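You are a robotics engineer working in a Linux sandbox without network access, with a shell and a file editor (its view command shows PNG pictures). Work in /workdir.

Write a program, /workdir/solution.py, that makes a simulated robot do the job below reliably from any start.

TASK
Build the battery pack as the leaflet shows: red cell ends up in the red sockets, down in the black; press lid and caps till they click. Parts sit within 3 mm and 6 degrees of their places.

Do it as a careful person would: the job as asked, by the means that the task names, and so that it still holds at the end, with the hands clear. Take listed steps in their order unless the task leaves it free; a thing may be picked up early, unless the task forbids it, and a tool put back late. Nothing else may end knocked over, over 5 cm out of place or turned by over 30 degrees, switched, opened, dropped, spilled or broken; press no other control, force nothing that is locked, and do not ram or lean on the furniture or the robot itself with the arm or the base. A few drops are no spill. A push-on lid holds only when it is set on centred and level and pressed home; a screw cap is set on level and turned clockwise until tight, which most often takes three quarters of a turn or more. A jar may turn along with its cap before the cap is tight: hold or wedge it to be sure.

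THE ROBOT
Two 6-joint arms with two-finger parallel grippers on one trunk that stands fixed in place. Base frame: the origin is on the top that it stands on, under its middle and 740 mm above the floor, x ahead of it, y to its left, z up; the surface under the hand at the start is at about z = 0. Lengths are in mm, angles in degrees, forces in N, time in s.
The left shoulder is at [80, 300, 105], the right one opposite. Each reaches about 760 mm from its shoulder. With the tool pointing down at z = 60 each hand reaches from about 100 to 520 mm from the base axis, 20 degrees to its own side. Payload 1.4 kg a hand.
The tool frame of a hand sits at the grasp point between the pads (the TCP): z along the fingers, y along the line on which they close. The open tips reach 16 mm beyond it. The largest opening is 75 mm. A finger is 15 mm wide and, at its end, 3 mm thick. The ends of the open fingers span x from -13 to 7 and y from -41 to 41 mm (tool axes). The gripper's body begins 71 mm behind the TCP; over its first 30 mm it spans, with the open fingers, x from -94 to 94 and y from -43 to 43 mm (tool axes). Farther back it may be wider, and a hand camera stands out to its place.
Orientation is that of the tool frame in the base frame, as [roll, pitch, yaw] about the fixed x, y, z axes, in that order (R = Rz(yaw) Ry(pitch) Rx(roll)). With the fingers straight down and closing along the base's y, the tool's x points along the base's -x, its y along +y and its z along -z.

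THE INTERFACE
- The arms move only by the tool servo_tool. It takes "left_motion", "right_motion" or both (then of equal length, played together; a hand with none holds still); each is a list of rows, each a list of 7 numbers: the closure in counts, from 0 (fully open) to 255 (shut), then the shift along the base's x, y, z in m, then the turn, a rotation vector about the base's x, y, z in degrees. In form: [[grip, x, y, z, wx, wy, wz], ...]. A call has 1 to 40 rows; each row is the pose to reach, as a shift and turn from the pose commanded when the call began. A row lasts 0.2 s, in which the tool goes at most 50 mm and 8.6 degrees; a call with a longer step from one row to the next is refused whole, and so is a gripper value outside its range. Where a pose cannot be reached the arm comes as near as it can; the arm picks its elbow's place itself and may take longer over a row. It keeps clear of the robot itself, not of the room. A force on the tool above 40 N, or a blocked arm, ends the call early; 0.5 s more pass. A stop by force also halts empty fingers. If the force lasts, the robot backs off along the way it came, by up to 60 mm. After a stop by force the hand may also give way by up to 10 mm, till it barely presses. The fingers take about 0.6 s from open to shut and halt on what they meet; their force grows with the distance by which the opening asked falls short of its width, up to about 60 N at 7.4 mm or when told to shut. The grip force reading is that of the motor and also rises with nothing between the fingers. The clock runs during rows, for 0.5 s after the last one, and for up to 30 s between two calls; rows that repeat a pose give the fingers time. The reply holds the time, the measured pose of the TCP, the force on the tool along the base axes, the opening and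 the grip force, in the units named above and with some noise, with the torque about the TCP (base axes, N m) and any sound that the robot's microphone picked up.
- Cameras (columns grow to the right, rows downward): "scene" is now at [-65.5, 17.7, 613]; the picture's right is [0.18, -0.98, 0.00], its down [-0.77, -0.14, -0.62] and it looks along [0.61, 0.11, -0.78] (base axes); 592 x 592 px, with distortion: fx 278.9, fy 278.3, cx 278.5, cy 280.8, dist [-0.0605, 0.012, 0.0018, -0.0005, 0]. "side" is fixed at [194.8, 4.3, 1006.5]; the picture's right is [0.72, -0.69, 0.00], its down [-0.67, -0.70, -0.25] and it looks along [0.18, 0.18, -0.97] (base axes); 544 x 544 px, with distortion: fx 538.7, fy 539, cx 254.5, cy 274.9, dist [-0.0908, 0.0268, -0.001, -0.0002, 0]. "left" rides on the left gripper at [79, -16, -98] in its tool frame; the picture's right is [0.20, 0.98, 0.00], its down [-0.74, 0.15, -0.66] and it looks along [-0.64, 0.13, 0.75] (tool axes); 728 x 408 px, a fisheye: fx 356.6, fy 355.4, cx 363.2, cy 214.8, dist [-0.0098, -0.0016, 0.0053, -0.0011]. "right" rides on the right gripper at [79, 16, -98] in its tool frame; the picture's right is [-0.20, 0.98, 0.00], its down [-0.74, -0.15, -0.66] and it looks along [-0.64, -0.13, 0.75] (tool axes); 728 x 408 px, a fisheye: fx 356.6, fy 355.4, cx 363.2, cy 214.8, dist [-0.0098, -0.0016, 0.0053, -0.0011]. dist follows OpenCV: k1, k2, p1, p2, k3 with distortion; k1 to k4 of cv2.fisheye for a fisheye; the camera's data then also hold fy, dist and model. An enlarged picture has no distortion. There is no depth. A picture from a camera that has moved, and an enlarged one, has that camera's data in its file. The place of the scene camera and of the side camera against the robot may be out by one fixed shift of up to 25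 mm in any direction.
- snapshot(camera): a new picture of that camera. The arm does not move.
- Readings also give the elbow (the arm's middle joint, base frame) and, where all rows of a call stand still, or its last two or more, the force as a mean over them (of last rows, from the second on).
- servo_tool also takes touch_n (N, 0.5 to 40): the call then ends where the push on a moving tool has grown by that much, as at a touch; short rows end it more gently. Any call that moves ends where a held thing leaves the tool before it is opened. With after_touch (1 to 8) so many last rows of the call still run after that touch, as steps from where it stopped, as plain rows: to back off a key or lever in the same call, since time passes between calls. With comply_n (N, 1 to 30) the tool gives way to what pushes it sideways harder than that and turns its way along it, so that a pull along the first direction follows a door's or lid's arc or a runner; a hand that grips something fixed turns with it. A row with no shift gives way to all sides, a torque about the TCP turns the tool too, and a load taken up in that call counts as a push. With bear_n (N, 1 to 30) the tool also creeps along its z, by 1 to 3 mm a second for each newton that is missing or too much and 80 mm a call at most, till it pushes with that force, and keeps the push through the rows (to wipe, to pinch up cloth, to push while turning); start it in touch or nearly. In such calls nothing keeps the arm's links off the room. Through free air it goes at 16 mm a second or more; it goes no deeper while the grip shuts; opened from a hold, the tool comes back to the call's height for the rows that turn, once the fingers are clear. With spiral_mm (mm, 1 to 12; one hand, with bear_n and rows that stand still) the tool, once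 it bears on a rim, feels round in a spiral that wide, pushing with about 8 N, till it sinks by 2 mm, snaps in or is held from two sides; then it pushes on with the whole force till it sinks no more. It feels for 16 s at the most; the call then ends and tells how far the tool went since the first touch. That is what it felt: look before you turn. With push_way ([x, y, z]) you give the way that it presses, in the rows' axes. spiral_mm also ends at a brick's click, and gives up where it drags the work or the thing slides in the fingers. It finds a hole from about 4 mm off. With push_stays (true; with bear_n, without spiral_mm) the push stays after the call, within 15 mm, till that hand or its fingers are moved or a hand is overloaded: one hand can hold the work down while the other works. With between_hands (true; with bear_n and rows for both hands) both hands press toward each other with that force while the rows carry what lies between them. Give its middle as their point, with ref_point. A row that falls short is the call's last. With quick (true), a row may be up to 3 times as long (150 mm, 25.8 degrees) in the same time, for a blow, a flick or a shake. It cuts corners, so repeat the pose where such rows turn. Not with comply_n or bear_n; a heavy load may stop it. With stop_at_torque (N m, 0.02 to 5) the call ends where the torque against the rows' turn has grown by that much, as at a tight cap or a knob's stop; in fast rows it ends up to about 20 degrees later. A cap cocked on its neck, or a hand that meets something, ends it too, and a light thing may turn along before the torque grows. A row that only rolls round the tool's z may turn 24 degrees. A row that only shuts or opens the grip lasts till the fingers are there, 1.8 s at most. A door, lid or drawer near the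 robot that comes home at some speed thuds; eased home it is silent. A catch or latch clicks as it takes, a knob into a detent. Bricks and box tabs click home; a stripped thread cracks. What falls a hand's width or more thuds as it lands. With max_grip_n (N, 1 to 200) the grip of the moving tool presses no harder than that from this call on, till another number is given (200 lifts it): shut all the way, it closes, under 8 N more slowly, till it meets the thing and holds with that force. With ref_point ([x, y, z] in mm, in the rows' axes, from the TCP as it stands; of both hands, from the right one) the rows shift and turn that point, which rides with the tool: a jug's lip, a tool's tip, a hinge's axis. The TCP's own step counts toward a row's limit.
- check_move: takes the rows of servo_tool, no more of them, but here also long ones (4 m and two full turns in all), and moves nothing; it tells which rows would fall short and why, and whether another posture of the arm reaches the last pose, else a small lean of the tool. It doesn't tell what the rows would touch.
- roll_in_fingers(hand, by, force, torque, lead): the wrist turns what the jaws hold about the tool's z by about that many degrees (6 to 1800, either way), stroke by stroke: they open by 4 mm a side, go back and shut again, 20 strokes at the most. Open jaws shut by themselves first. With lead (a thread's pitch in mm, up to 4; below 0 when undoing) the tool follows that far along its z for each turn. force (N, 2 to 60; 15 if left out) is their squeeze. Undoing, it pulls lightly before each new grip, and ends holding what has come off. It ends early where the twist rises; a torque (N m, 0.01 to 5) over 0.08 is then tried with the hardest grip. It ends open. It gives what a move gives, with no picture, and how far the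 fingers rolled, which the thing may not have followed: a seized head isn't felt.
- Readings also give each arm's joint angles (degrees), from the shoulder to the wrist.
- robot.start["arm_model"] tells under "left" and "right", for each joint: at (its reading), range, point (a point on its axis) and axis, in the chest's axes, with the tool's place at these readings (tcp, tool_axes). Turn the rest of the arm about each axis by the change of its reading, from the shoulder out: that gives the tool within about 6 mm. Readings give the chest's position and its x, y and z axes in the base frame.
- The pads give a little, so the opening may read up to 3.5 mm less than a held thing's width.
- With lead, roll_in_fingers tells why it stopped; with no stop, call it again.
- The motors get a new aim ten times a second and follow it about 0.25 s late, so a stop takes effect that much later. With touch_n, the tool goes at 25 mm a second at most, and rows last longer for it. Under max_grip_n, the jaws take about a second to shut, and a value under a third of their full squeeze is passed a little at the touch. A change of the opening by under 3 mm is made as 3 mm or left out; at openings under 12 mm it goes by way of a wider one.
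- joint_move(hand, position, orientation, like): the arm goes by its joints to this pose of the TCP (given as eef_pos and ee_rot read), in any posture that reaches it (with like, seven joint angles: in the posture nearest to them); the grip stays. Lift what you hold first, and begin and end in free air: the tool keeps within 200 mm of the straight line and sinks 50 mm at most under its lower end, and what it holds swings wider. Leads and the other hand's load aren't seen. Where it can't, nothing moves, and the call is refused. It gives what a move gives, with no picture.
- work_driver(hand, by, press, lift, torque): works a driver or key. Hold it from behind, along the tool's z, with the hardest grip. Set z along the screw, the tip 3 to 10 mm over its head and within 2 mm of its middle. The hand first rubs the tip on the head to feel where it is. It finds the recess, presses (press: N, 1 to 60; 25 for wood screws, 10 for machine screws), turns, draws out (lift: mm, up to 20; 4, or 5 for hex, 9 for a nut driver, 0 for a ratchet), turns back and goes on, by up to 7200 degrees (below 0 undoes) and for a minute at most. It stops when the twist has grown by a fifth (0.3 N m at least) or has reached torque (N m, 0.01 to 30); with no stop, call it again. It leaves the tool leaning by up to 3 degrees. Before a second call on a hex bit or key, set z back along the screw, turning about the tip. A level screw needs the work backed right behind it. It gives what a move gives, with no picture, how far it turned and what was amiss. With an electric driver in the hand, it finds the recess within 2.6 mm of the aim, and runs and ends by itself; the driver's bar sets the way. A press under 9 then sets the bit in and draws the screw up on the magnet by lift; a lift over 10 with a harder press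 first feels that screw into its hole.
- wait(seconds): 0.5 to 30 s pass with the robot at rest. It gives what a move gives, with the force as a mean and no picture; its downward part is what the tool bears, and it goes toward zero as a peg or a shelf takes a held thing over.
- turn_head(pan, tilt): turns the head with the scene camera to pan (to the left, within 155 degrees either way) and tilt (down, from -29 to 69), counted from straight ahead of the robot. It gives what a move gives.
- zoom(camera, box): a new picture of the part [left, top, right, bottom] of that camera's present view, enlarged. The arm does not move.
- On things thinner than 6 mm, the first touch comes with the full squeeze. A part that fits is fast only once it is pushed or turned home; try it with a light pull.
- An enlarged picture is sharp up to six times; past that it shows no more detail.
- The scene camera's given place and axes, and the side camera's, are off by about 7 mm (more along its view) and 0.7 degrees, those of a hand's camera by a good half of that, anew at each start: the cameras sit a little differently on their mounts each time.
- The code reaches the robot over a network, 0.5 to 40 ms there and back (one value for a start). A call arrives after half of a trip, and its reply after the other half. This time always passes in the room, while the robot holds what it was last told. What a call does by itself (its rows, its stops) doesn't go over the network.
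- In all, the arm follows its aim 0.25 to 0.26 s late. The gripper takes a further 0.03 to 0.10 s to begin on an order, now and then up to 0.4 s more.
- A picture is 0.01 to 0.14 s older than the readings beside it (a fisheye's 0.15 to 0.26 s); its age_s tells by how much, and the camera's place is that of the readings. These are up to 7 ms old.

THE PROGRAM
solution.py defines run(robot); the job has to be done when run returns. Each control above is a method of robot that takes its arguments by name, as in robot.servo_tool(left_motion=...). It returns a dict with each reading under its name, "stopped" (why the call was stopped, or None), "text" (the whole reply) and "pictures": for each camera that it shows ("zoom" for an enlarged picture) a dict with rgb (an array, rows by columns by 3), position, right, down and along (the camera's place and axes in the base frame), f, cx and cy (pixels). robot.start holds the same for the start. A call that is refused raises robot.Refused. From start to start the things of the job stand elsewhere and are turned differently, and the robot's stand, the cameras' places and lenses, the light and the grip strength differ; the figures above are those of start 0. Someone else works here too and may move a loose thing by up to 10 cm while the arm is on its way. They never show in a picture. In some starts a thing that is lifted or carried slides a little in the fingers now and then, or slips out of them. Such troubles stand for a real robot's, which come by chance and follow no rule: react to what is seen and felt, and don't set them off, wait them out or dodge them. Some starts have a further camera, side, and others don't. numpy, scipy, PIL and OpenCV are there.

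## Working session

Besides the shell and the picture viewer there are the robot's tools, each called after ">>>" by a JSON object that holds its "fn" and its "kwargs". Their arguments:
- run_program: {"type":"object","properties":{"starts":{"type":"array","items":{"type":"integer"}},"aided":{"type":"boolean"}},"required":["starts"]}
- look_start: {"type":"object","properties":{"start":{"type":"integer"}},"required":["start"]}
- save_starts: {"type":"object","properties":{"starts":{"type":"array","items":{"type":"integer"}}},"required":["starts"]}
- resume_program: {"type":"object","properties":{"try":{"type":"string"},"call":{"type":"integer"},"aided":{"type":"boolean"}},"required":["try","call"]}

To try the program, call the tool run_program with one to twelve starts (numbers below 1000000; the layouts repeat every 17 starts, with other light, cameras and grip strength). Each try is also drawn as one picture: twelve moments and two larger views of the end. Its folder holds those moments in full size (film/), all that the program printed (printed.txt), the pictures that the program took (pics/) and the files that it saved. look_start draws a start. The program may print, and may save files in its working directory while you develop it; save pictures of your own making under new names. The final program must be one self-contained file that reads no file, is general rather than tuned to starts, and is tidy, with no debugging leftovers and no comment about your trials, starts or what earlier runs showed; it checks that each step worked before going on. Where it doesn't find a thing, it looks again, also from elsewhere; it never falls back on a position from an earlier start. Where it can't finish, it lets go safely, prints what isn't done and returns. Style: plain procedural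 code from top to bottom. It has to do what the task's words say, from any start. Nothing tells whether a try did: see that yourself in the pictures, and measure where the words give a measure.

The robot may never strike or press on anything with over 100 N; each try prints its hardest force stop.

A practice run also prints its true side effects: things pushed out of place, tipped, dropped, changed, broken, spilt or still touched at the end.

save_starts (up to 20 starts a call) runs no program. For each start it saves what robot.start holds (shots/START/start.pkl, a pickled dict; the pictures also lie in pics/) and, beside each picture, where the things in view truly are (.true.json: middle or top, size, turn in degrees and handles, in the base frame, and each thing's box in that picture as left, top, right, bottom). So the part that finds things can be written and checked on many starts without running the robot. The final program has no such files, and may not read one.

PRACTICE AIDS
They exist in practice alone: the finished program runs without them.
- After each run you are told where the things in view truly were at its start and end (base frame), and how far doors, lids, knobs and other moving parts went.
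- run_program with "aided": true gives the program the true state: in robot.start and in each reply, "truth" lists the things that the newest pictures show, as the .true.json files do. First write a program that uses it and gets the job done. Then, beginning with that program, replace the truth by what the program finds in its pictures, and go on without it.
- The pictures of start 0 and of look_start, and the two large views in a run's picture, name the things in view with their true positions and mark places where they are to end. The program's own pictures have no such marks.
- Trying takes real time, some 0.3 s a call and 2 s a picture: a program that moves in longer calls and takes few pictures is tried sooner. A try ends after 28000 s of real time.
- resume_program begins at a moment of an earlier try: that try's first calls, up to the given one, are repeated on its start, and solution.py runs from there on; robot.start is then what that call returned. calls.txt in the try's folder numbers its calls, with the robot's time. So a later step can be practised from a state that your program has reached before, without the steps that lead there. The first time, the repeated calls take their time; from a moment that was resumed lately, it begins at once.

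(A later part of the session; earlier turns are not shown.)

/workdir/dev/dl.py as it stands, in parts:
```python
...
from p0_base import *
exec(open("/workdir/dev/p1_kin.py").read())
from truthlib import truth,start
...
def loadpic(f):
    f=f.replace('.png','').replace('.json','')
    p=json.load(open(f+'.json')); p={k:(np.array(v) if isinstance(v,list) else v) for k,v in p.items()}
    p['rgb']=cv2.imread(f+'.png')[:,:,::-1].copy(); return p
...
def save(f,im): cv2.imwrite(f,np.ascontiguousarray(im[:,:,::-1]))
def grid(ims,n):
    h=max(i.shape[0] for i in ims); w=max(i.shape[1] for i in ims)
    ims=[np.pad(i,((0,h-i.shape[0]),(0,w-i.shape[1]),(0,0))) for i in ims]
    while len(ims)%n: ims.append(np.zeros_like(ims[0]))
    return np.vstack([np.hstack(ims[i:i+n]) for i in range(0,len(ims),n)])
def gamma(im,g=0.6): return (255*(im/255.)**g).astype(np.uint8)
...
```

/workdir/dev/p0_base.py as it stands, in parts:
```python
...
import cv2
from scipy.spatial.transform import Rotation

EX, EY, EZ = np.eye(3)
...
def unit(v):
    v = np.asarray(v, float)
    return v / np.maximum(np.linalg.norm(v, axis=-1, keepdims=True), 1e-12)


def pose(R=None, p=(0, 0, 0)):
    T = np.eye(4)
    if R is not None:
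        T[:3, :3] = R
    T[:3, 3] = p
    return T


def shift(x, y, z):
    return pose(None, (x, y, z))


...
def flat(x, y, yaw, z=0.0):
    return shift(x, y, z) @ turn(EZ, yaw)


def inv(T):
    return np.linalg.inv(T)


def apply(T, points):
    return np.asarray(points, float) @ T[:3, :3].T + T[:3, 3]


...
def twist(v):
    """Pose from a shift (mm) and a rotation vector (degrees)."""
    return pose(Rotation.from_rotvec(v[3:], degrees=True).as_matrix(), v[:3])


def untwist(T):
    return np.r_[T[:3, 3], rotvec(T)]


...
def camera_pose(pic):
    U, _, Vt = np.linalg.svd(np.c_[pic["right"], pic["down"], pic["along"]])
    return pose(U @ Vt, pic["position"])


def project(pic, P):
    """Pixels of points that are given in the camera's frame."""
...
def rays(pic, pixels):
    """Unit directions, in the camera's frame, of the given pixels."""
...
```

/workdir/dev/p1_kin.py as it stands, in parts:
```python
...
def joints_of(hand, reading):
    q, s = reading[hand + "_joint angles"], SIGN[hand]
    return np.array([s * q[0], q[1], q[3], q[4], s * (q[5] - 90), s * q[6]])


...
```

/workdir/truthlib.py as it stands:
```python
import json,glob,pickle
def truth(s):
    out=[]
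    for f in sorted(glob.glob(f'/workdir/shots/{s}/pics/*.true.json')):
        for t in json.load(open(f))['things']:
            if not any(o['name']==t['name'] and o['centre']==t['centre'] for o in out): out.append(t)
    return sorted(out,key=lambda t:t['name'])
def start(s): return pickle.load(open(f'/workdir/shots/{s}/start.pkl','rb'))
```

View /tmp/a.png

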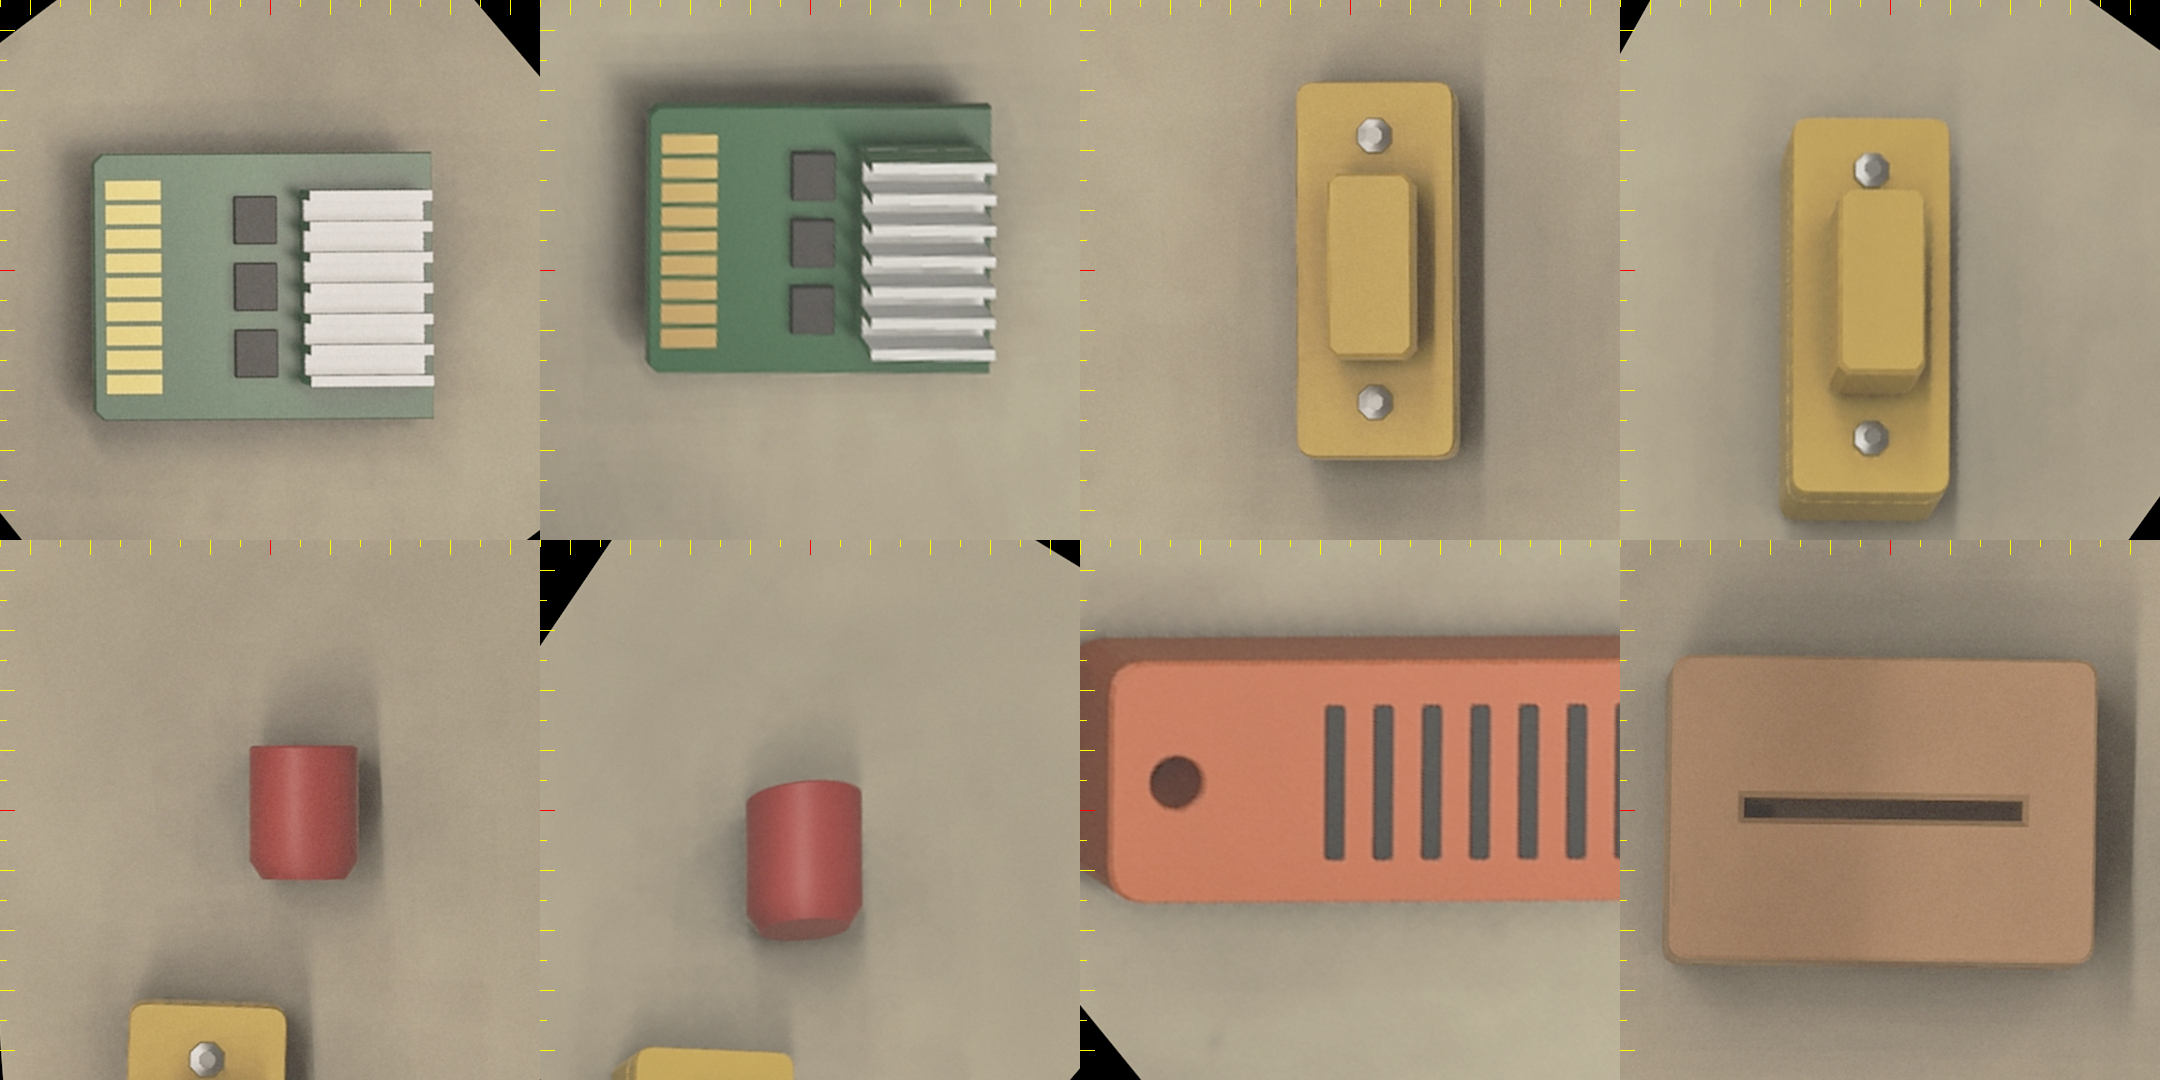

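```bash
cd /workdir/dev; sed -i 's/^from scipy.spatial.transform import Rotation/from scipy.spatial import ConvexHull\nfrom scipy.spatial.transform import Rotation/' p0_base.py
cat > p2_shapes.py <<'E'

# ---------------------------------------------------------------- shapes: lists of painted convex solids

PAINTS = ("table", "grey", "black", "red", "teal", "yellow", "orange", "green", "silver", "gold", "wood",
          "grip", "white", "any")
PAINT = {name: i for i, name in enumerate(PAINTS)}


def solid(paint, points, mark=False):
    """A convex solid with its faces and with points along its edges. A mark is a print or a hole, for the eye only."""
    points = np.asarray(points, float)
    hull = ConvexHull(points)
    faces = hull.equations
    edges = []
    for i, corners in enumerate(hull.simplices):
        for k, j in enumerate(hull.neighbors[i]):
            a, b = points[np.delete(corners, k)]
            length = np.linalg.norm(b - a)
            if j > i and faces[i, :3] @ faces[j, :3] < 0.9995 and length > 0.4:
                n = max(1, int(length / 1.2))
                edges += [np.r_[a + (b - a) * (m + 0.5) / n, (b - a) / length, faces[i, :3], faces[j, :3]]
                          for m in range(n)]
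    middle = (points.min(0) + points.max(0)) / 2
    return dict(paint=PAINT[paint], mark=mark, points=points[hull.vertices], edges=np.array(edges),
                faces=faces[np.unique(faces.round(4), axis=0, return_index=True)[1]],
                middle=middle, radius=np.linalg.norm(points - middle, axis=1).max())


def circle(x, y, r, n=24):
    a = np.arange(n) * 2 * np.pi / n
    return np.c_[np.cos(a), np.sin(a)] * r * (1 + np.pi ** 2 / 3 / n ** 2) + [x, y]


def oblong(x, y, length, width, r=0.0):
    a = np.radians([0, 45, 90])
    arc = np.c_[length / 2 - r + r * np.cos(a), width / 2 - r + r * np.sin(a)]
    return np.unique(np.vstack([arc * [i, j] for i in (1, -1) for j in (1, -1)]), axis=0) + [x, y]


def at_height(outline, z):
    return np.c_[outline, np.full(len(outline), float(z))]


def prism(paint, outline, low, high, frame=np.eye(4), mark=False):
    return solid(paint, apply(frame, np.vstack([at_height(outline, low), at_height(outline, high)])), mark)


def mark(paint, outline, z, frame=np.eye(4)):
    s = prism(paint, outline, z - 0.01, z + 0.01, frame, True)
    s["edges"] = s["edges"][(apply(inv(frame), s["edges"][:, :3])[:, 2] - z) * np.sign(z) > 0]
    return s


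def lathe(paint, profile, x=0.0, y=0.0):
    return solid(paint, np.vstack([at_height(circle(x, y, r), z) for r, z in profile]))


def shape(solids):
    points = np.vstack([s["points"] for s in solids])
    middle = (points.min(0) + points.max(0)) / 2
    edges = np.vstack([np.c_[s["edges"], np.full(len(s["edges"]), float(s["mark"]))] for s in solids])
    return dict(solids=solids, edges=edges, middle=middle, points=points,
                radius=np.linalg.norm(points - middle, axis=1).max())


DECK, POST_TOP, PEG_X, SLOT_X, TERMINAL_X, ROW_Y = 24.0, 88.0, 82.0, 108.0, -107.0, 18.0
COLUMNS = (-51.0, -17.0, 17.0, 51.0)
RACK_HOLES = [(x, y) for x in (-54.0, -18.0, 18.0, 54.0) for y in (-20.0, 20.0)]


def holder_shape():
    s = [prism("grey", oblong(0, 0, 248, 72, 3), 0, DECK), mark("black", oblong(SLOT_X, 0, 4.6, 46.6), DECK + 0.02)]
    for x in COLUMNS:
        s += [mark("red", circle(x, -ROW_Y, 14.5), DECK + 0.02), mark("black", circle(x, -ROW_Y, 11), DECK + 0.05),
              mark("black", circle(x, ROW_Y, 14.5), DECK + 0.02)]
    for side, paint in ((-1, "red"), (1, "black")):
        s += [mark(paint, circle(TERMINAL_X, side * ROW_Y, 12.5), DECK + 0.02),
              prism("any", circle(TERMINAL_X, side * ROW_Y, 4, 12), DECK, DECK + 12),
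              prism("grey", oblong(side * PEG_X, 0, 12, 26, 2), DECK, POST_TOP),
              prism("grey", circle(side * PEG_X, 0, 4, 12), POST_TOP, 96)]
    return shape(s)


def cell_shape():
    """Origin in the middle, z toward the red end."""
    return shape([lathe("teal", [(8.2, -32.5), (9, -31.7), (9, 23.5)]), lathe("red", [(9, 23.5), (9, 31.7), (8.2, 32.5)]),
                  mark("silver", circle(0, 0, 3.6), 32.52), mark("silver", circle(0, 0, 6.5), -32.52)])


def bridge_shape():
    screws = [prism("any", circle(0, y, 3, 8), 12, 13.5, mark=True) for y in (-22, 22)]
    return shape([prism("yellow", oblong(0, 0, 26, 62, 3), 0, 12), prism("yellow", oblong(0, 0, 14, 30, 2), 12, 23)] + screws)


def board_shape():
    """Origin in the middle of the contact edge, z toward the heat sink, x across its thickness."""
    face = pose(np.c_[EY, EZ, EX])
    outline = np.array([[-20, 0], [20, 0], [22, 2], [22, 56], [-22, 56], [-22, 2]], float)
    s = [prism("green", outline, -1.2, 1.2, face), prism("any", oblong(0, 45, 31.6, 22), -7, 7, face)]
    for side in (-1, 1):
        s += [mark("gold", oblong(0, 6.5, 35.2, 9), side * 1.23, face),
              mark("silver", oblong(0, 45.5, 31.6, 20), side * 7.02, face)]
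        s += [prism("black", oblong(y, 27, 8, 7), side * 1.2, side * 2.4, face, True) for y in (-11, 0, 11)]
    return shape(s)


def lid_shape():
    s = [prism("orange", oblong(0, 0, 186, 40, 5), 0, 10)]
    s += [mark("black", oblong(x, 0, 3.2, 26), 10.02) for x in range(-56, 57, 8)]
    s += [mark("black", circle(x, 0, 4.4), z) for x in (-PEG_X, PEG_X) for z in (-0.02, 10.02)]
    return shape(s)


def cap_shape(paint):
    """Origin in the middle, z toward the closed end."""
    return shape([lathe(paint, [(9, -11), (9, 8), (7, 11)]), mark("black", circle(0, 0, 5), -11.02)])


SHAPES = dict(
    holder=holder_shape(), cell=cell_shape(), bridge=bridge_shape(), board=board_shape(), lid=lid_shape(),
    red_cap=cap_shape("red"), black_cap=cap_shape("black"),
    stand=shape([prism("wood", oblong(0, 0, 50, 70, 3), 0, 20), mark("black", oblong(0, 0, 3.6, 46.4), 20.02)]),
    rack=shape([prism("wood", oblong(0, 0, 152, 80, 3), 0, 25)] + [mark("any", circle(x, y, 10.5), 25.02) for x, y in RACK_HOLES]))

E
cat > p3_fit.py <<'E'

# ---------------------------------------------------------------- fitting shapes to pictures
# A scene is a list of (shape, pose in the world). Colours are brightness and two tints, as logarithms
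# and relative to the bench top.

COLOURS = np.array([
    [0.0, 0.0, 0.0, 0.25, 0.04, 0.07],
    [-0.9, -0.10, -0.28, 0.30, 0.06, 0.09],
    [-1.3, -0.08, -0.22, 0.35, 0.08, 0.10],
    [-0.6, 0.90, 0.25, 0.35, 0.25, 0.18],
    [-0.7, -0.70, -0.55, 0.40, 0.25, 0.15],
    [-0.2, 0.22, 0.95, 0.35, 0.10, 0.30],
    [-0.3, 0.70, 0.45, 0.35, 0.15, 0.18],
    [-0.6, -0.55, -0.25, 0.40, 0.22, 0.15],
    [0.1, -0.07, -0.22, 0.50, 0.05, 0.08],
    [0.1, 0.10, 0.50, 0.45, 0.12, 0.25],
    [-0.25, 0.32, 0.28, 0.35, 0.10, 0.12],
    [-1.2, -0.05, -0.18, 0.35, 0.06, 0.10],
    [0.25, -0.03, -0.15, 0.25, 0.04, 0.07],
    [-0.6, 0.0, 0.0, 0.8, 0.3, 0.4]])
TINTS = np.array([[1 / 3, 1, 0.5], [1 / 3, -1, 0.5], [1 / 3, 0, -1]], np.float32)


def tints(rgb):
    return np.log(np.asarray(rgb, np.float32) + 6) @ TINTS


def likeness(colours, paint):
    """How well colours go with the given paints, from 0 to 1."""
    c = COLOURS[paint]
    return np.exp(-0.25 * np.sum(((colours - c[..., :3]) / c[..., 3:]) ** 2, -1))


def sample(image, pixels):
    p = pixels.reshape(pixels.shape[0], -1, 2).astype(np.float32)
    out = cv2.remap(image, p[..., 0], p[..., 1], cv2.INTER_LINEAR, borderMode=cv2.BORDER_REPLICATE)
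    return out.reshape(pixels.shape[:-1] + image.shape[2:])


def in_picture(pic, pixels, border=4):
    h, w = pic["rgb"].shape[:2]
    ok = np.all((pixels > border) & (pixels < [w - 1 - border, h - 1 - border]), -1)
    if pic.get("model") == "fisheye":
        ok &= np.hypot(pixels[..., 0] - w / 2, pixels[..., 1] - h / 2) < 0.5 * w - border
    return ok


def cast(scene, origin, directions):
    """For each ray: distance, paint and number of the body that it meets (the bench top is -1), and the face's normal."""
    down = directions[:, 2] < -1e-3
    depth = np.where(down, -origin[2] / np.where(down, directions[:, 2], -1), 1e5)
    paint = np.where(down, PAINT["table"], PAINT["any"])
    body = np.full(len(depth), -1)
    normal = np.tile(EZ, (len(depth), 1))
    for number, (form, T) in enumerate(scene):
        o, all_d = (origin - T[:3, 3]) @ T[:3, :3], directions @ T[:3, :3]
        c = form["middle"] - o
        near = np.flatnonzero(c @ c - np.maximum(all_d @ c, 0) ** 2 < form["radius"] ** 2)
        if not len(near):
            continue
        d = all_d[near]
        for s in form["solids"]:
            c = s["middle"] - o
            k = np.flatnonzero(c @ c - np.maximum(d @ c, 0) ** 2 < s["radius"] ** 2)
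            if not len(k):
                continue
            slope = d[k] @ s["faces"][:, :3].T
            t = -(s["faces"][:, :3] @ o + s["faces"][:, 3]) / np.where(np.abs(slope) < 1e-9, 1e-9, slope)
            enter = np.where(slope < 0, t, -np.inf)
            face = enter.argmax(1)
            first, k = enter.max(1), near[k]
            hit = (first <= np.where(slope >= 0, t, np.inf).min(1)) & (first > 0) & (first < depth[k])
            k = k[hit]
            depth[k], paint[k], body[k] = first[hit], s["paint"], number
            normal[k] = s["faces"][face[hit], :3] @ T[:3, :3].T
    return depth, paint, body, normal


def develop(pic, C, scene, white=None):
    """Adds to a picture its colours relative to the bench top."""
    pic["fine"] = cv2.GaussianBlur(pic["rgb"].astype(np.float32), (0, 0), 0.7)
    colours = tints(pic["fine"])
    if white is None:
        h, w = colours.shape[:2]
        px = np.mgrid[8:w:14, 8:h:14].reshape(2, -1).T
        px = px[in_picture(pic, px)]
        d = rays(pic, px) @ C[:3, :3].T
        depth, paint = cast(scene, C[:3, 3], d)[:2]
        reach = np.linalg.norm((C[:3, 3] + d * depth[:, None])[:, :2] - [330, 0], axis=1)
        c = colours[px[:, 1], px[:, 0]]
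        weight = np.where((paint == PAINT["table"]) & (reach < 600), 1.0, 0.02)
        weight *= np.exp(-0.5 * np.sum(((c - BENCH[:3]) / BENCH[3:]) ** 2, 1)) + 1e-9
        close = np.exp(-0.5 * np.sum(((c[:, None] - c[::3]) / [0.12, 0.025, 0.035]) ** 2, -1)) * weight[:, None]
        best = close[:, close.sum(0).argmax()]
        white = best @ c / best.sum()
    pic["white"], pic["colours"] = white, colours - white.astype(np.float32)
    return pic


BENCH = np.array([4.9, 0.08, 0.28, 0.6, 0.10, 0.12])


def visible_edges(pic, C, scene, movers, most=500):
    """Points on the movers' edges that the camera should see, with the paint on either side."""
    eye, view, found = C[:3, 3], inv(C), []
    for number in movers:
        form, T = scene[number]
        e = form["edges"]
        to_eye = apply(inv(T), eye) - e[:, :3]
        a, b = np.sum(e[:, 6:9] * to_eye, 1) > 0, np.sum(e[:, 9:12] * to_eye, 1) > 0
        e = e[(a != b) | (a & b & (np.sum(e[:, 6:9] * e[:, 9:12], 1) < 0.6))]
        found.append(np.c_[apply(T, e[:, :3]), e[:, 3:6] @ T[:3, :3].T, np.full(len(e), number)])
    e = np.vstack(found)
    P = apply(view, e[:, :3])
    px = project(pic, P)
    along = (project(pic, apply(view, e[:, :3] + 0.1 * e[:, 3:6])) - px) * 10
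    scale = pic["f"] / np.linalg.norm(P, axis=1)
    keep = np.flatnonzero(in_picture(pic, px) & (P[:, 2] > 5) & (np.linalg.norm(along, axis=1) > 0.25 * scale))
    keep = keep[np.unique(np.floor(px[keep] / 3) @ [1, 4096], return_index=True)[1]]
    keep = keep[np.random.default_rng(0).permutation(len(keep))[:2 * most]]
    if not len(keep):
        return None
    e, px, n = e[keep], px[keep], unit(along[keep]) @ [[0, 1], [-1, 0]]
    d = rays(pic, np.vstack([px - 1.5 * n, px + 1.5 * n, px])) @ C[:3, :3].T
    depth, paint, body, normal = (v.reshape((3, -1) + v.shape[1:]) for v in cast(scene, eye, d))
    distance = np.linalg.norm(e[:, :3] - eye, axis=1)
    flip = depth[0] > depth[1]
    own = body[:2] == e[:, 6]
    hidden = np.any(~np.isin(body[:2], movers) & (depth[:2] < distance - 6), 0)
    shade = (paint[0] == paint[1]) & (np.sum(normal[0] * normal[1], 1) < 0.6)
    ok = (depth[2] > distance - 0.8) & own.any(0) & ~hidden & ((paint[0] != paint[1]) | shade)
    flip = np.where(own[0] == own[1], flip, own[1])
    edges = dict(P=e[:, :3], px=px, n=np.where(flip[:, None], -n, n), inside=np.where(flip, paint[1], paint[0]),
                 outside=np.where(flip, paint[0], paint[1]), body=e[:, 6].astype(int))
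    ok = np.flatnonzero(ok)[:most]
    return {k: v[ok] for k, v in edges.items()} if len(ok) >= 8 else None


def pixel_slopes(pic, C, F, P):
    """How pixels move with a small twist, about frame F, of what they show."""
    local, M = apply(inv(F), P), inv(C) @ F
    px = project(pic, apply(M, local))
    return np.stack([(project(pic, apply(M @ twist(v), local)) - px) / 0.02 for v in 0.02 * np.eye(6)], -1)


def contrast(edges):
    """Weights for the colour step at each edge, and its expected size."""
    a, b = COLOURS[edges["inside"]], COLOURS[edges["outside"]]
    step = a[:, :3] - b[:, :3]
    weight = step / [0.25, 0.12, 0.14] ** np.array(2.0)
    size = np.sqrt(np.sum(weight * step, 1))
    return weight / np.maximum(size, 1e-6)[:, None], size


def rough_search(pic, edges, J, cov, rounds=4, draws=300):
    """The likeliest twist within a broad prior, by drawing many and narrowing down."""
    rng = np.random.default_rng(1)
    weight, size = contrast(edges)
    k = np.flatnonzero((size > 1.2) & (edges["inside"] != PAINT["any"]) & (edges["outside"] != PAINT["any"]))[:160]
    if len(k) < 6:
        return np.zeros(6), 0.0
    px, n, J, weight, size = edges["px"][k], edges["n"][k], J[k], weight[k], size[k]
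    values, vectors = np.linalg.eigh(cov)
    root = vectors * np.sqrt(np.maximum(values, 0))
    mean, spread, best, top = np.zeros(6), np.eye(6), np.zeros(6), 0.0
    for _ in range(rounds):
        u = rng.multivariate_normal(mean, spread, draws)
        u[0] = best
        moved = np.einsum("nij,dj->dni", J, u @ root.T)
        width = np.clip(0.3 * np.median(np.sqrt(np.sum(moved.var(0), -1))), 2.0, 5.0)
        inner, outer = sample(pic["colours"], px + moved - width * n), sample(pic["colours"], px + moved + width * n)
        fits = np.clip(np.sum((inner - outer) * weight, -1) / (0.6 * size), -0.3, 1)
        fits *= (0.25 + 0.75 * likeness(inner, edges["inside"][k])) * (0.6 + 0.4 * likeness(outer, edges["outside"][k]))
        score = (fits * in_picture(pic, px + moved)).mean(1) - 0.002 * np.sum(u * u, 1)
        order = np.argsort(-score)[:max(12, draws // 20)]
        best, top = u[order[0]], score[order[0]]
        mean = 0.5 * (best + u[order].mean(0))
        spread = 0.8 * (u[order] - mean).T @ (u[order] - mean) / len(order) + 0.1 * spread
    return root @ best, top


def find_edges(pic, edges, px, reach):
    """For each edge point: how far along its normal the picture shows that edge, and how clearly."""
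    steps = np.arange(-reach - 2.5, reach + 2.51, 0.5)
    line = px[:, None] + edges["n"][:, None] * steps[:, None]
    side = edges["n"][:, None] @ [[0, 1], [-1, 0]]
    rgb = (sample(pic["fine"], line - side) + sample(pic["fine"], line) + sample(pic["fine"], line + side)) / 3
    colours = tints(rgb) - pic["white"]
    weight, size = contrast(edges)
    step = colours[:, :-10] - colours[:, 10:]
    step = 0.3 * step + 0.7 * (colours[:, 3:-7] - colours[:, 7:-3]) * 1.5
    unknown = (size < 0.7) | (edges["inside"] == PAINT["any"]) | (edges["outside"] == PAINT["any"])
    strength = np.where(unknown[:, None], np.linalg.norm(step / [0.25, 0.12, 0.14], axis=-1),
                        np.sum(step * weight[:, None], -1))
    clear = np.clip(strength / np.where(unknown, 1.5, np.clip(0.6 * size, 0.8, 4.0))[:, None], 0, None)
    fits = ((0.2 + 0.8 * likeness(colours[:, :-10], edges["inside"][:, None]) ** 0.5)
            * (0.6 + 0.4 * likeness(colours[:, 10:], edges["outside"][:, None]) ** 0.5))
    rows = np.arange(len(px))
    at = np.argmax(np.sqrt(clear) * fits * np.exp(-0.3 * (steps[5:-5] / reach) ** 2), 1)
    slope = np.einsum("nsk,nk->ns", rgb[:, 3:-5] - rgb[:, 5:-3], unit(rgb[rows, at + 2] - rgb[rows, at + 8]))
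    slope = np.c_[slope[:, 0], slope, slope[:, -1]]
    near = np.abs(np.arange(slope.shape[1]) - (at + 2)[:, None]) <= 2
    near[:, [0, -1]] = False
    peak = np.argmax(np.where(near, slope, -1e9), 1)
    a, b, c = slope[rows, peak - 1], slope[rows, peak], slope[rows, peak + 1]
    offset = steps[0] + 0.5 * (peak + 3 + np.clip(0.5 * (c - a) / np.maximum(2 * b - a - c, 1e-3), -1, 1))
    trust = np.clip((clear[rows, at] - 0.2) / 0.5, 0, 1) * np.clip(fits[rows, at] / 0.6, 0, 1)
    trust *= (b >= np.maximum(a, c)) * in_picture(pic, px)
    return offset, trust, unknown


def fit(pic, C, scene, movers, F, cov, search=True):
    """Moves the movers as one until their edges lie on the picture's. The twist is about frame F and has the
    prior covariance cov. Gives the twist, its information matrix and the share of edges that were found."""
    scene, start, v = list(scene), [scene[i][1] for i in movers], np.zeros(6)
    stiffness = np.linalg.inv(cov + 1e-8 * np.eye(6))
    for stage, reaches in enumerate(((), (5, 3.5), (2.5, 2))):
        if stage == 0 and not search:
            continue
        now = F @ twist(v)
        for i, T in zip(movers, start):
            scene[i] = (scene[i][0], now @ inv(F) @ T)
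        edges = visible_edges(pic, C, scene, movers)
        if edges is None:
            return None
        J = pixel_slopes(pic, C, now, edges["P"])
        if stage == 0:
            v = rough_search(pic, edges, J, cov)[0]
            continue
        local, A = apply(inv(now), edges["P"]), np.einsum("ni,nij->nj", edges["n"], J)
        for reach in reaches:
            offset, trust, unknown = find_edges(pic, edges, project(pic, apply(inv(C) @ F @ twist(v), local)), reach)
            dv = np.zeros(6)
            for tolerance in np.array([0.8, 0.5, 0.35, 0.3]) * reach:
                w = trust * np.where(unknown, 0.4, 1.0) / (1 + ((offset - A @ dv) / tolerance) ** 2) ** 2
                w *= 4.0 * min(1.0, 40 / max(w.sum(), 1))
                info = A.T @ (A * w[:, None])
                dv = np.linalg.solve(info + stiffness, A.T @ (w * offset) - stiffness @ v)
            v = v + dv
    left = offset - A @ dv
    found = trust * (np.abs(left) < 1.2)
    count = np.where(unknown, 0.15, 1.0)
    return dict(twist=v, info=info, pull=A.T @ (w * left), share=found @ count / count.sum(), count=count.sum(),
                edges=edges, left=left, found=found, move=F @ twist(v) @ inv(F))

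E
python3 - <<'E'
import re
s=open('/workdir/dev/dl.py').read()
s=s.replace('exec(open("/workdir/dev/p1_kin.py").read())','for _f in sorted(glob.glob("/workdir/dev/p[1-9]_*.py")): exec(compile(open(_f).read(),_f,"exec"))')
s+='''
def overlay(pic,C,scene,movers,res=None,s=1,im=None):
    if im is None:
        im=gamma(pic['rgb']); im=cv2.resize(im,None,fx=s,fy=s,interpolation=cv2.INTER_CUBIC) if s!=1 else im.copy()
    if res is None:
        e=visible_edges(pic,C,scene,movers,2000)
        if e is None: return im
        px=e['px']; col=[(0,255,255)]*len(px)
    else:
        px=project(pic,apply(inv(C)@res['move'],res['edges']['P0'])) if 'P0' in res['edges'] else res['edges']['px']
        col=[(0,255,0) if f>0.3 else (255,0,255) for f in res['found']]
    for u,c in zip(px,col):
        x,y=np.round((u+0.5)*s-0.5).astype(int); im[max(y,0):y+1+(s>1),max(x,0):x+1+(s>1)]=c
    return im
'''
open('/workdir/dev/dl.py','w').write(s)
E
cat > t4.py <<'E'
from dl import *
import time
log=pickle.load(open('../runs/005_start1/log.pkl','rb'))
H=flat(372,58,-30)
ims=[];out=[]
for i,e in enumerate(log):
    h=e['h'];p=e['p'];C=camera_pose(p)
    scene=[(SHAPES['holder'],H)]
    t=time.time()
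    develop(p,C,scene)
    cov=np.diag([6,6,6,3,3,3.])**2
    r=fit(p,C,scene,[0],H,cov)
    if r is None: print(i,None); continue
    r2=fit(p,C,[(SHAPES['holder'],r['move']@H)],[0],r['move']@H,cov*0.3)
    Hn=r2['move']@r['move']@H
    Ct=H@inv(Hn)@C
    print(i,h,p['white'],round(r2['share'],2),int(r2['count']),untwist(inv(H)@Hn),np.sqrt(np.diag(np.linalg.inv(r2['info']))),round(time.time()-t,2))
    out.append(dict(h=h,q=joints_of(h,e['r']),C=C,Ct=Ct,share=r2['share'],info=r2['info'],i=i,Hn=Hn))
    if i%10==0: ims.append(overlay(p,C,scene,[0],r2))
pickle.dump(out,open('/tmp/cal.pkl','wb'))
save('/tmp/a.png',grid(ims,2))
E
python3 t4.py | awk 'NR%3==1'
```

```text
0 left [5.03 0.07 0.24] 0.91 420 [11.31 -0.5   1.    1.69 -1.67 -2.58] [0.27 0.12 0.34 0.2  0.17 0.07] 0.34
3 left [5.12 0.07 0.24] 0.78 403 [ 9.84 -9.35  0.78  0.71 -1.48 -3.18] [0.32 0.18 0.41 0.28 0.24 0.09] 0.28
6 left [5.23 0.06 0.23] 0.88 422 [13.11 -5.39  2.55  1.01 -1.78 -2.71] [0.34 0.13 0.37 0.21 0.18 0.07] 0.27
9 left [5.17 0.06 0.23] 0.87 438 [10.86 -0.91 -0.3   1.21 -1.77 -2.67] [0.25 0.15 0.36 0.31 0.2  0.07] 0.27
12 left [5.21 0.06 0.21] 0.9 413 [ 9.46 -4.91  0.64  1.52 -2.03 -2.7 ] [0.09 0.2  0.26 0.3  0.18 0.12] 0.28
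15 left [5.19 0.06 0.23] 0.85 392 [10.97 -2.6   0.38  0.91 -1.5  -2.91] [0.3  0.2  0.41 0.3  0.25 0.09] 0.29
18 left [5.16 0.06 0.22] 0.94 403 [ 6.65  2.98 -2.36  0.71 -1.04 -2.86] [0.09 0.19 0.27 0.37 0.18 0.09] 0.32
21 left [5.07 0.06 0.22] 0.89 385 [10.9   1.33  1.63  1.52 -1.4  -2.49] [0.16 0.2  0.3  0.26 0.18 0.1 ] 0.28
24 left [5.22 0.06 0.21] 0.93 403 [ 8.58 -0.82  2.01  0.82 -0.83 -2.82] [0.13 0.24 0.28 0.28 0.14 0.1 ] 0.38
27 left [5.19 0.07 0.24] 0.87 412 [ 9.75 -7.14  0.86  1.08 -1.16 -3.  ] [0.33 0.19 0.43 0.32 0.24 0.08] 0.28
30 right [5.18 0.06 0.23] 0.87 406 [10.18 -0.78  8.79 -1.83 -1.27  1.95] [0.1  0.28 0.32 0.29 0.18 0.13] 0.28
33 right [5.21 0.06 0.23] 0.71 393 [ 8.19 -1.55  2.47 -1.   -0.95  1.47] [0.19 0.24 0.34 0.29 0.17 0.1 ] 0.27
36 right [5.16 0.06 0.23] 0.86 430 [ 7.04 -3.87  4.95 -1.35 -0.44  2.12] [0.29 0.15 0.41 0.26 0.23 0.08] 0.27
39 right [5.24 0.06 0.21] 0.82 408 [ 8.34 -0.73  9.24 -1.88 -1.42  2.09] [0.11 0.3  0.4  0.36 0.21 0.14] 0.24
42 right [5.27 0.06 0.21] 0.74 402 [ 6.17 -5.95  6.45 -2.2  -0.97  2.07] [0.09 0.22 0.23 0.27 0.16 0.12] 0.34
45 right [5.35 0.06 0.21] 0.73 459 [ 7.55 -3.94  5.71 -1.17 -1.41  2.06] [0.4  0.16 0.57 0.3  0.3  0.11] 0.25
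48 right [5.1  0.06 0.23] 0.83 447 [ 6.21 -3.26  5.53 -1.31 -0.36  2.19] [0.3  0.14 0.41 0.27 0.21 0.08] 0.26
51 right [5.19 0.07 0.24] 0.91 433 [ 6.9  -3.39  5.24 -1.4  -0.54  1.97] [0.3  0.13 0.35 0.24 0.18 0.07] 0.26
54 right [5.25 0.07 0.23] 0.78 398 [ 5.32  0.61  5.7  -1.01 -0.43  2.33] [0.14 0.24 0.27 0.27 0.15 0.11] 0.27
57 right [5.21 0.07 0.24] 0.83 413 [ 6.98 -4.06  6.12 -1.73 -0.58  2.04] [0.36 0.2  0.41 0.22 0.18 0.1 ] 0.27
```

View /tmp/a.png

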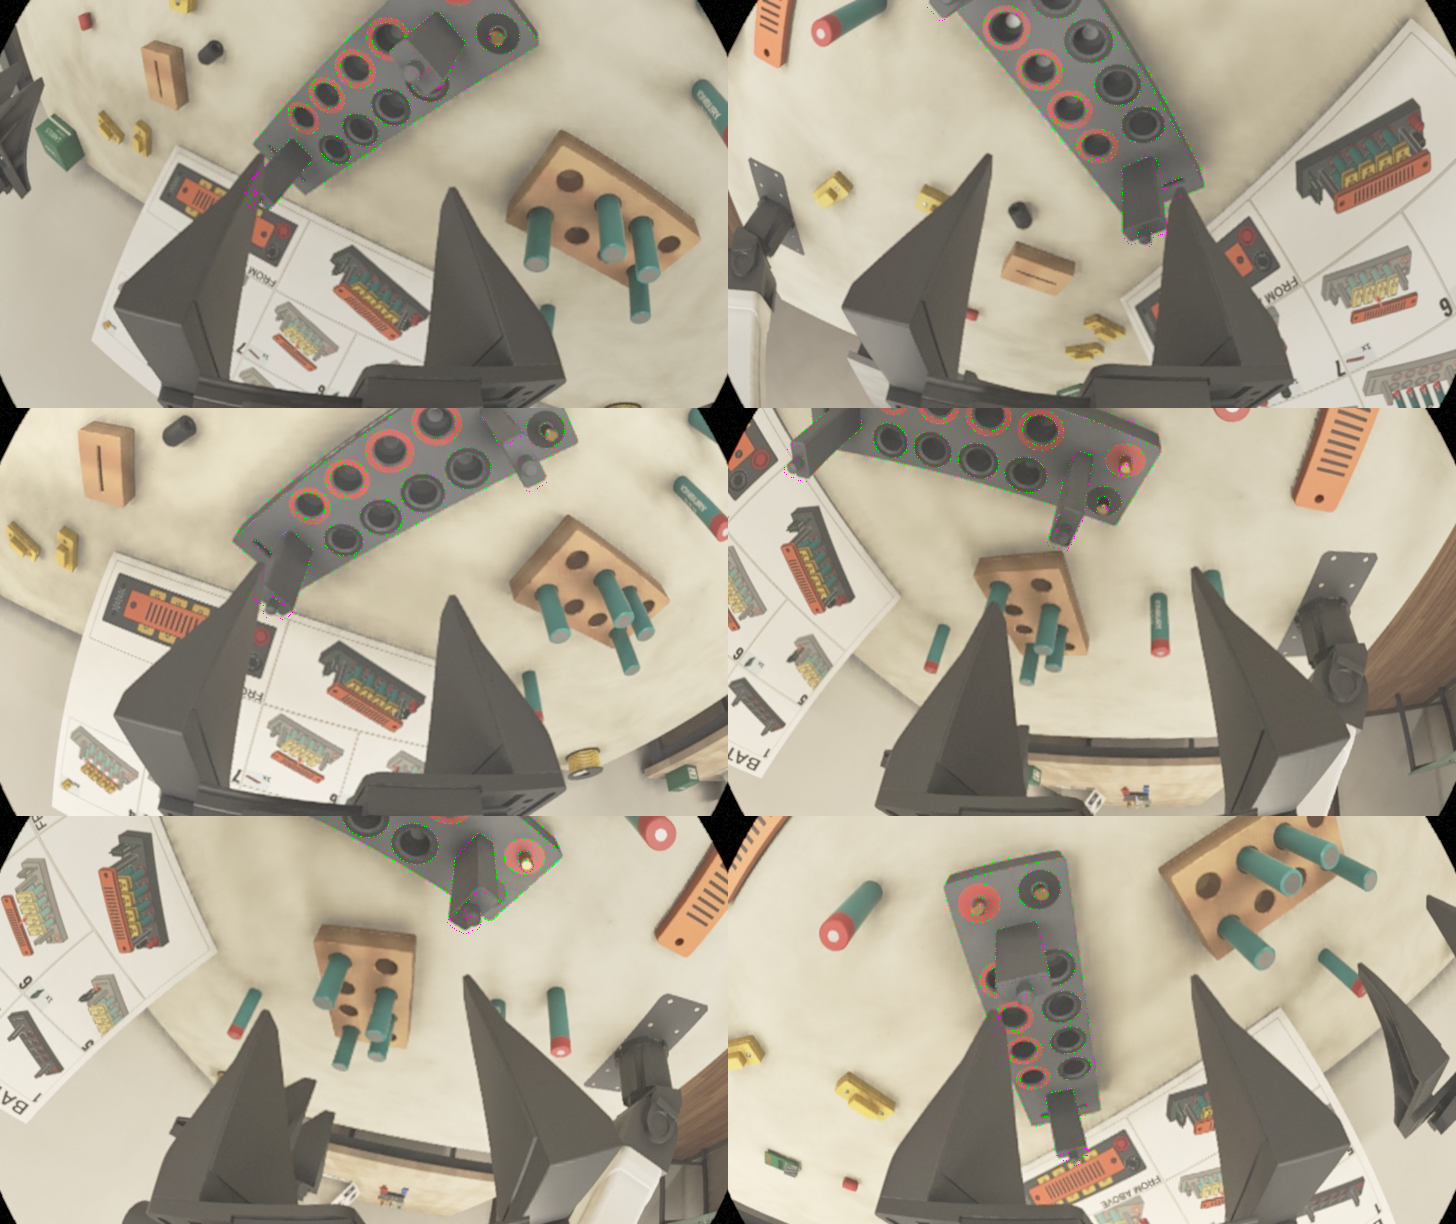

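```bash
cd /workdir/dev; cat >> dl.py <<'E'
from scipy.spatial import cKDTree
def shapefit(build,par,views,free,iters=4,cov=np.diag([3,3,3,2,2,2.])**2,reach=(5,4,3,2.5,2.5,2.5),sig=3.0):
    """views: dicts with pic, C, T, others (list), arg (passed to build)"""
    par=dict(par); p0=dict(par)
    for it in range(iters):
        cache={}
        Hs=np.eye(len(free))/sig**2; g=np.array([p0[k]-par[k] for k in free])/sig**2; sh=[];rms=[]
        for v in views:
            a=v.get('arg')
            if a not in cache:
                S=build(par,a); D=[]
                for k in free:
                    S2=build({**par,k:par[k]+0.02},a)
                    key=lambda e:np.c_[e[:,:3],np.abs(e[:,3:6]),e[:,6:9]+e[:,9:12]]
                    j=cKDTree(key(S2['edges'])).query(key(S['edges']))[1]
                    d=(S2['edges'][j,:3]-S['edges'][:,:3]); d-=S['edges'][:,3:6]*np.sum(d*S['edges'][:,3:6],1)[:,None]
                    d[np.linalg.norm(d,axis=1)>0.1]=0
                    D.append(d/0.02)
                cache[a]=(S,np.stack(D,-1),cKDTree(S['edges'][:,:3]))
            S,D,tree=cache[a]; pic,C=v['pic'],v['C']; cv=v.get('cov',cov)
            v.setdefault('T0',v['T'])
            r=fit(pic,C,[(S,v['T'])]+v.get('others',[]),[0],v['T'],cv,search=it==0)
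            if r is None: continue
            v['T']=T=r['move']@v['T']; v['res']=r
            e=visible_edges(pic,C,[(S,T)]+v.get('others',[]),[0],900)
            if e is None or r['share']<0.3: continue
            off,tr,unk=find_edges(pic,e,e['px'],reach[it])
            J=pixel_slopes(pic,C,T,e['P']); A=np.einsum('ni,nij->nj',e['n'],J)
            B=np.einsum('nj,njk->nk',A[:,:3],D[tree.query(apply(inv(T),e['P']))[1]])
            w=tr*np.where(unk,0.4,1)/(1+(off/(0.6*reach[it]))**2)**2*0.5
            K=np.linalg.inv(cv); AA=A.T@(A*w[:,None])+K; AB=A.T@(B*w[:,None]); ga=A.T@(w*off)-K@untwist(inv(v['T0'])@T)
            Hs+=B.T@(B*w[:,None])-AB.T@np.linalg.solve(AA,AB); g+=B.T@(w*off)-AB.T@np.linalg.solve(AA,ga)
            sh.append(r['share']); rms.append(np.sqrt(np.sum(w*off**2)/w.sum()))
        d=np.linalg.solve(Hs,g)
        for k,x in zip(free,d): par[k]+=x
        print(it,len(sh),'share',np.round(np.mean(sh),3),'rms',np.round(np.mean(rms),3))
    print({k:f'{par[k]:.2f}±{s:.2f}' for k,s in zip(free,np.sqrt(np.diag(np.linalg.inv(Hs))))})
    return par
E
cat > t5.py <<'E'
from dl import *
log=pickle.load(open('../runs/005_start1/log.pkl','rb')); cal=pickle.load(open('/tmp/cal.pkl','rb'))
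def build(p,a):
    D=p['deck']
    s = [prism("grey", oblong(0, 0, p['L'], p['W'], 3), p['z0'], D), mark("black", oblong(p['slot'], 0, p['sw'], p['sl']), D + 0.02)]
    for x in COLUMNS:
        s += [mark("red", circle(x, -p['row'], p['ro']), D + 0.02), mark("black", circle(x, -p['row'], p['ri']), D + 0.05),
              mark("black", circle(x, p['row'], p['rb']), D + 0.02)]
    for side, paint in ((-1, "red"), (1, "black")):
        s += [mark(paint, circle(p['tx'], side * p['ty'], p['tr']), D + 0.02),
              prism("any", circle(p['tx'], side * p['ty'], p['pr'], 12), D, D + p['ph']),
              prism("grey", oblong(side * p['peg'], 0, p['pw'], p['pl'], 2), D, p['top']),
              prism("grey", circle(side * p['peg'], 0, p['gr'], 12), p['top'], p['gt'])]
    return shape(s)
par=dict(deck=26,L=248,W=72,z0=0,slot=108,sw=4.6,sl=46.6,row=18,ro=14.5,ri=11,rb=14.5,tx=-107,ty=18,tr=12.5,pr=4,ph=12,peg=82,pw=12,pl=26,top=88,gr=4,gt=96)
views=[]
for c in cal[::2]:
    p=log[c['i']]['p']; T=c['Hn']@shift(0,0,-2); develop(p,c['C'],[(SHAPES['holder'],T)]); views.append(dict(pic=p,C=c['C'],T=T))
for f in ['005','006']:
    p=loadpic(f'../runs/002_start0/pics/{f}_zoom'); C=camera_pose(p); T=flat(369,173,117); develop(p,C,[(SHAPES['holder'],T)]); views.append(dict(pic=p,C=C,T=T,cov=np.diag([6,6,6,1,1,1.])**2))
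par=shapefit(build,par,views,[k for k in par if k not in('z0',)],5)
E
python3 t5.py
python3 -c "
from dl import *
log=pickle.load(open(glob.glob('../runs/007*/log.pkl')[0],'rb'))
ims=[cv2.resize(gamma(e['hand']['rgb'],0.45)[100:,90:640],None,fx=1.6,fy=1.6,interpolation=cv2.INTER_CUBIC) for e in (log[0],log[2],log[4],log[5])]
save('/tmp/a.png',grid(ims,2))"
```

```text
0 32 share 0.876 rms 0.449
1 32 share 0.891 rms 0.301
2 32 share 0.892 rms 0.259
3 32 share 0.894 rms 0.244
4 32 share 0.89 rms 0.242
{'deck': '22.06±0.14', 'L': '247.68±0.13', 'W': '71.79±0.05', 'slot': '108.05±0.09', 'sw': '5.00±0.16', 'sl': '47.54±0.33', 'row': '18.01±0.02', 'ro': '14.59±0.02', 'ri': '10.72±0.02', 'rb': '14.40±0.02', 'tx': '-107.05±0.06', 'ty': '18.01±0.04', 'tr': '12.50±0.03', 'pr': '3.94±0.08', 'ph': '9.55±0.29', 'peg': '82.18±0.05', 'pw': '11.90±0.07', 'pl': '25.76±0.07', 'top': '82.68±0.16', 'gr': '3.88±0.06', 'gt': '90.91±0.19'}
```

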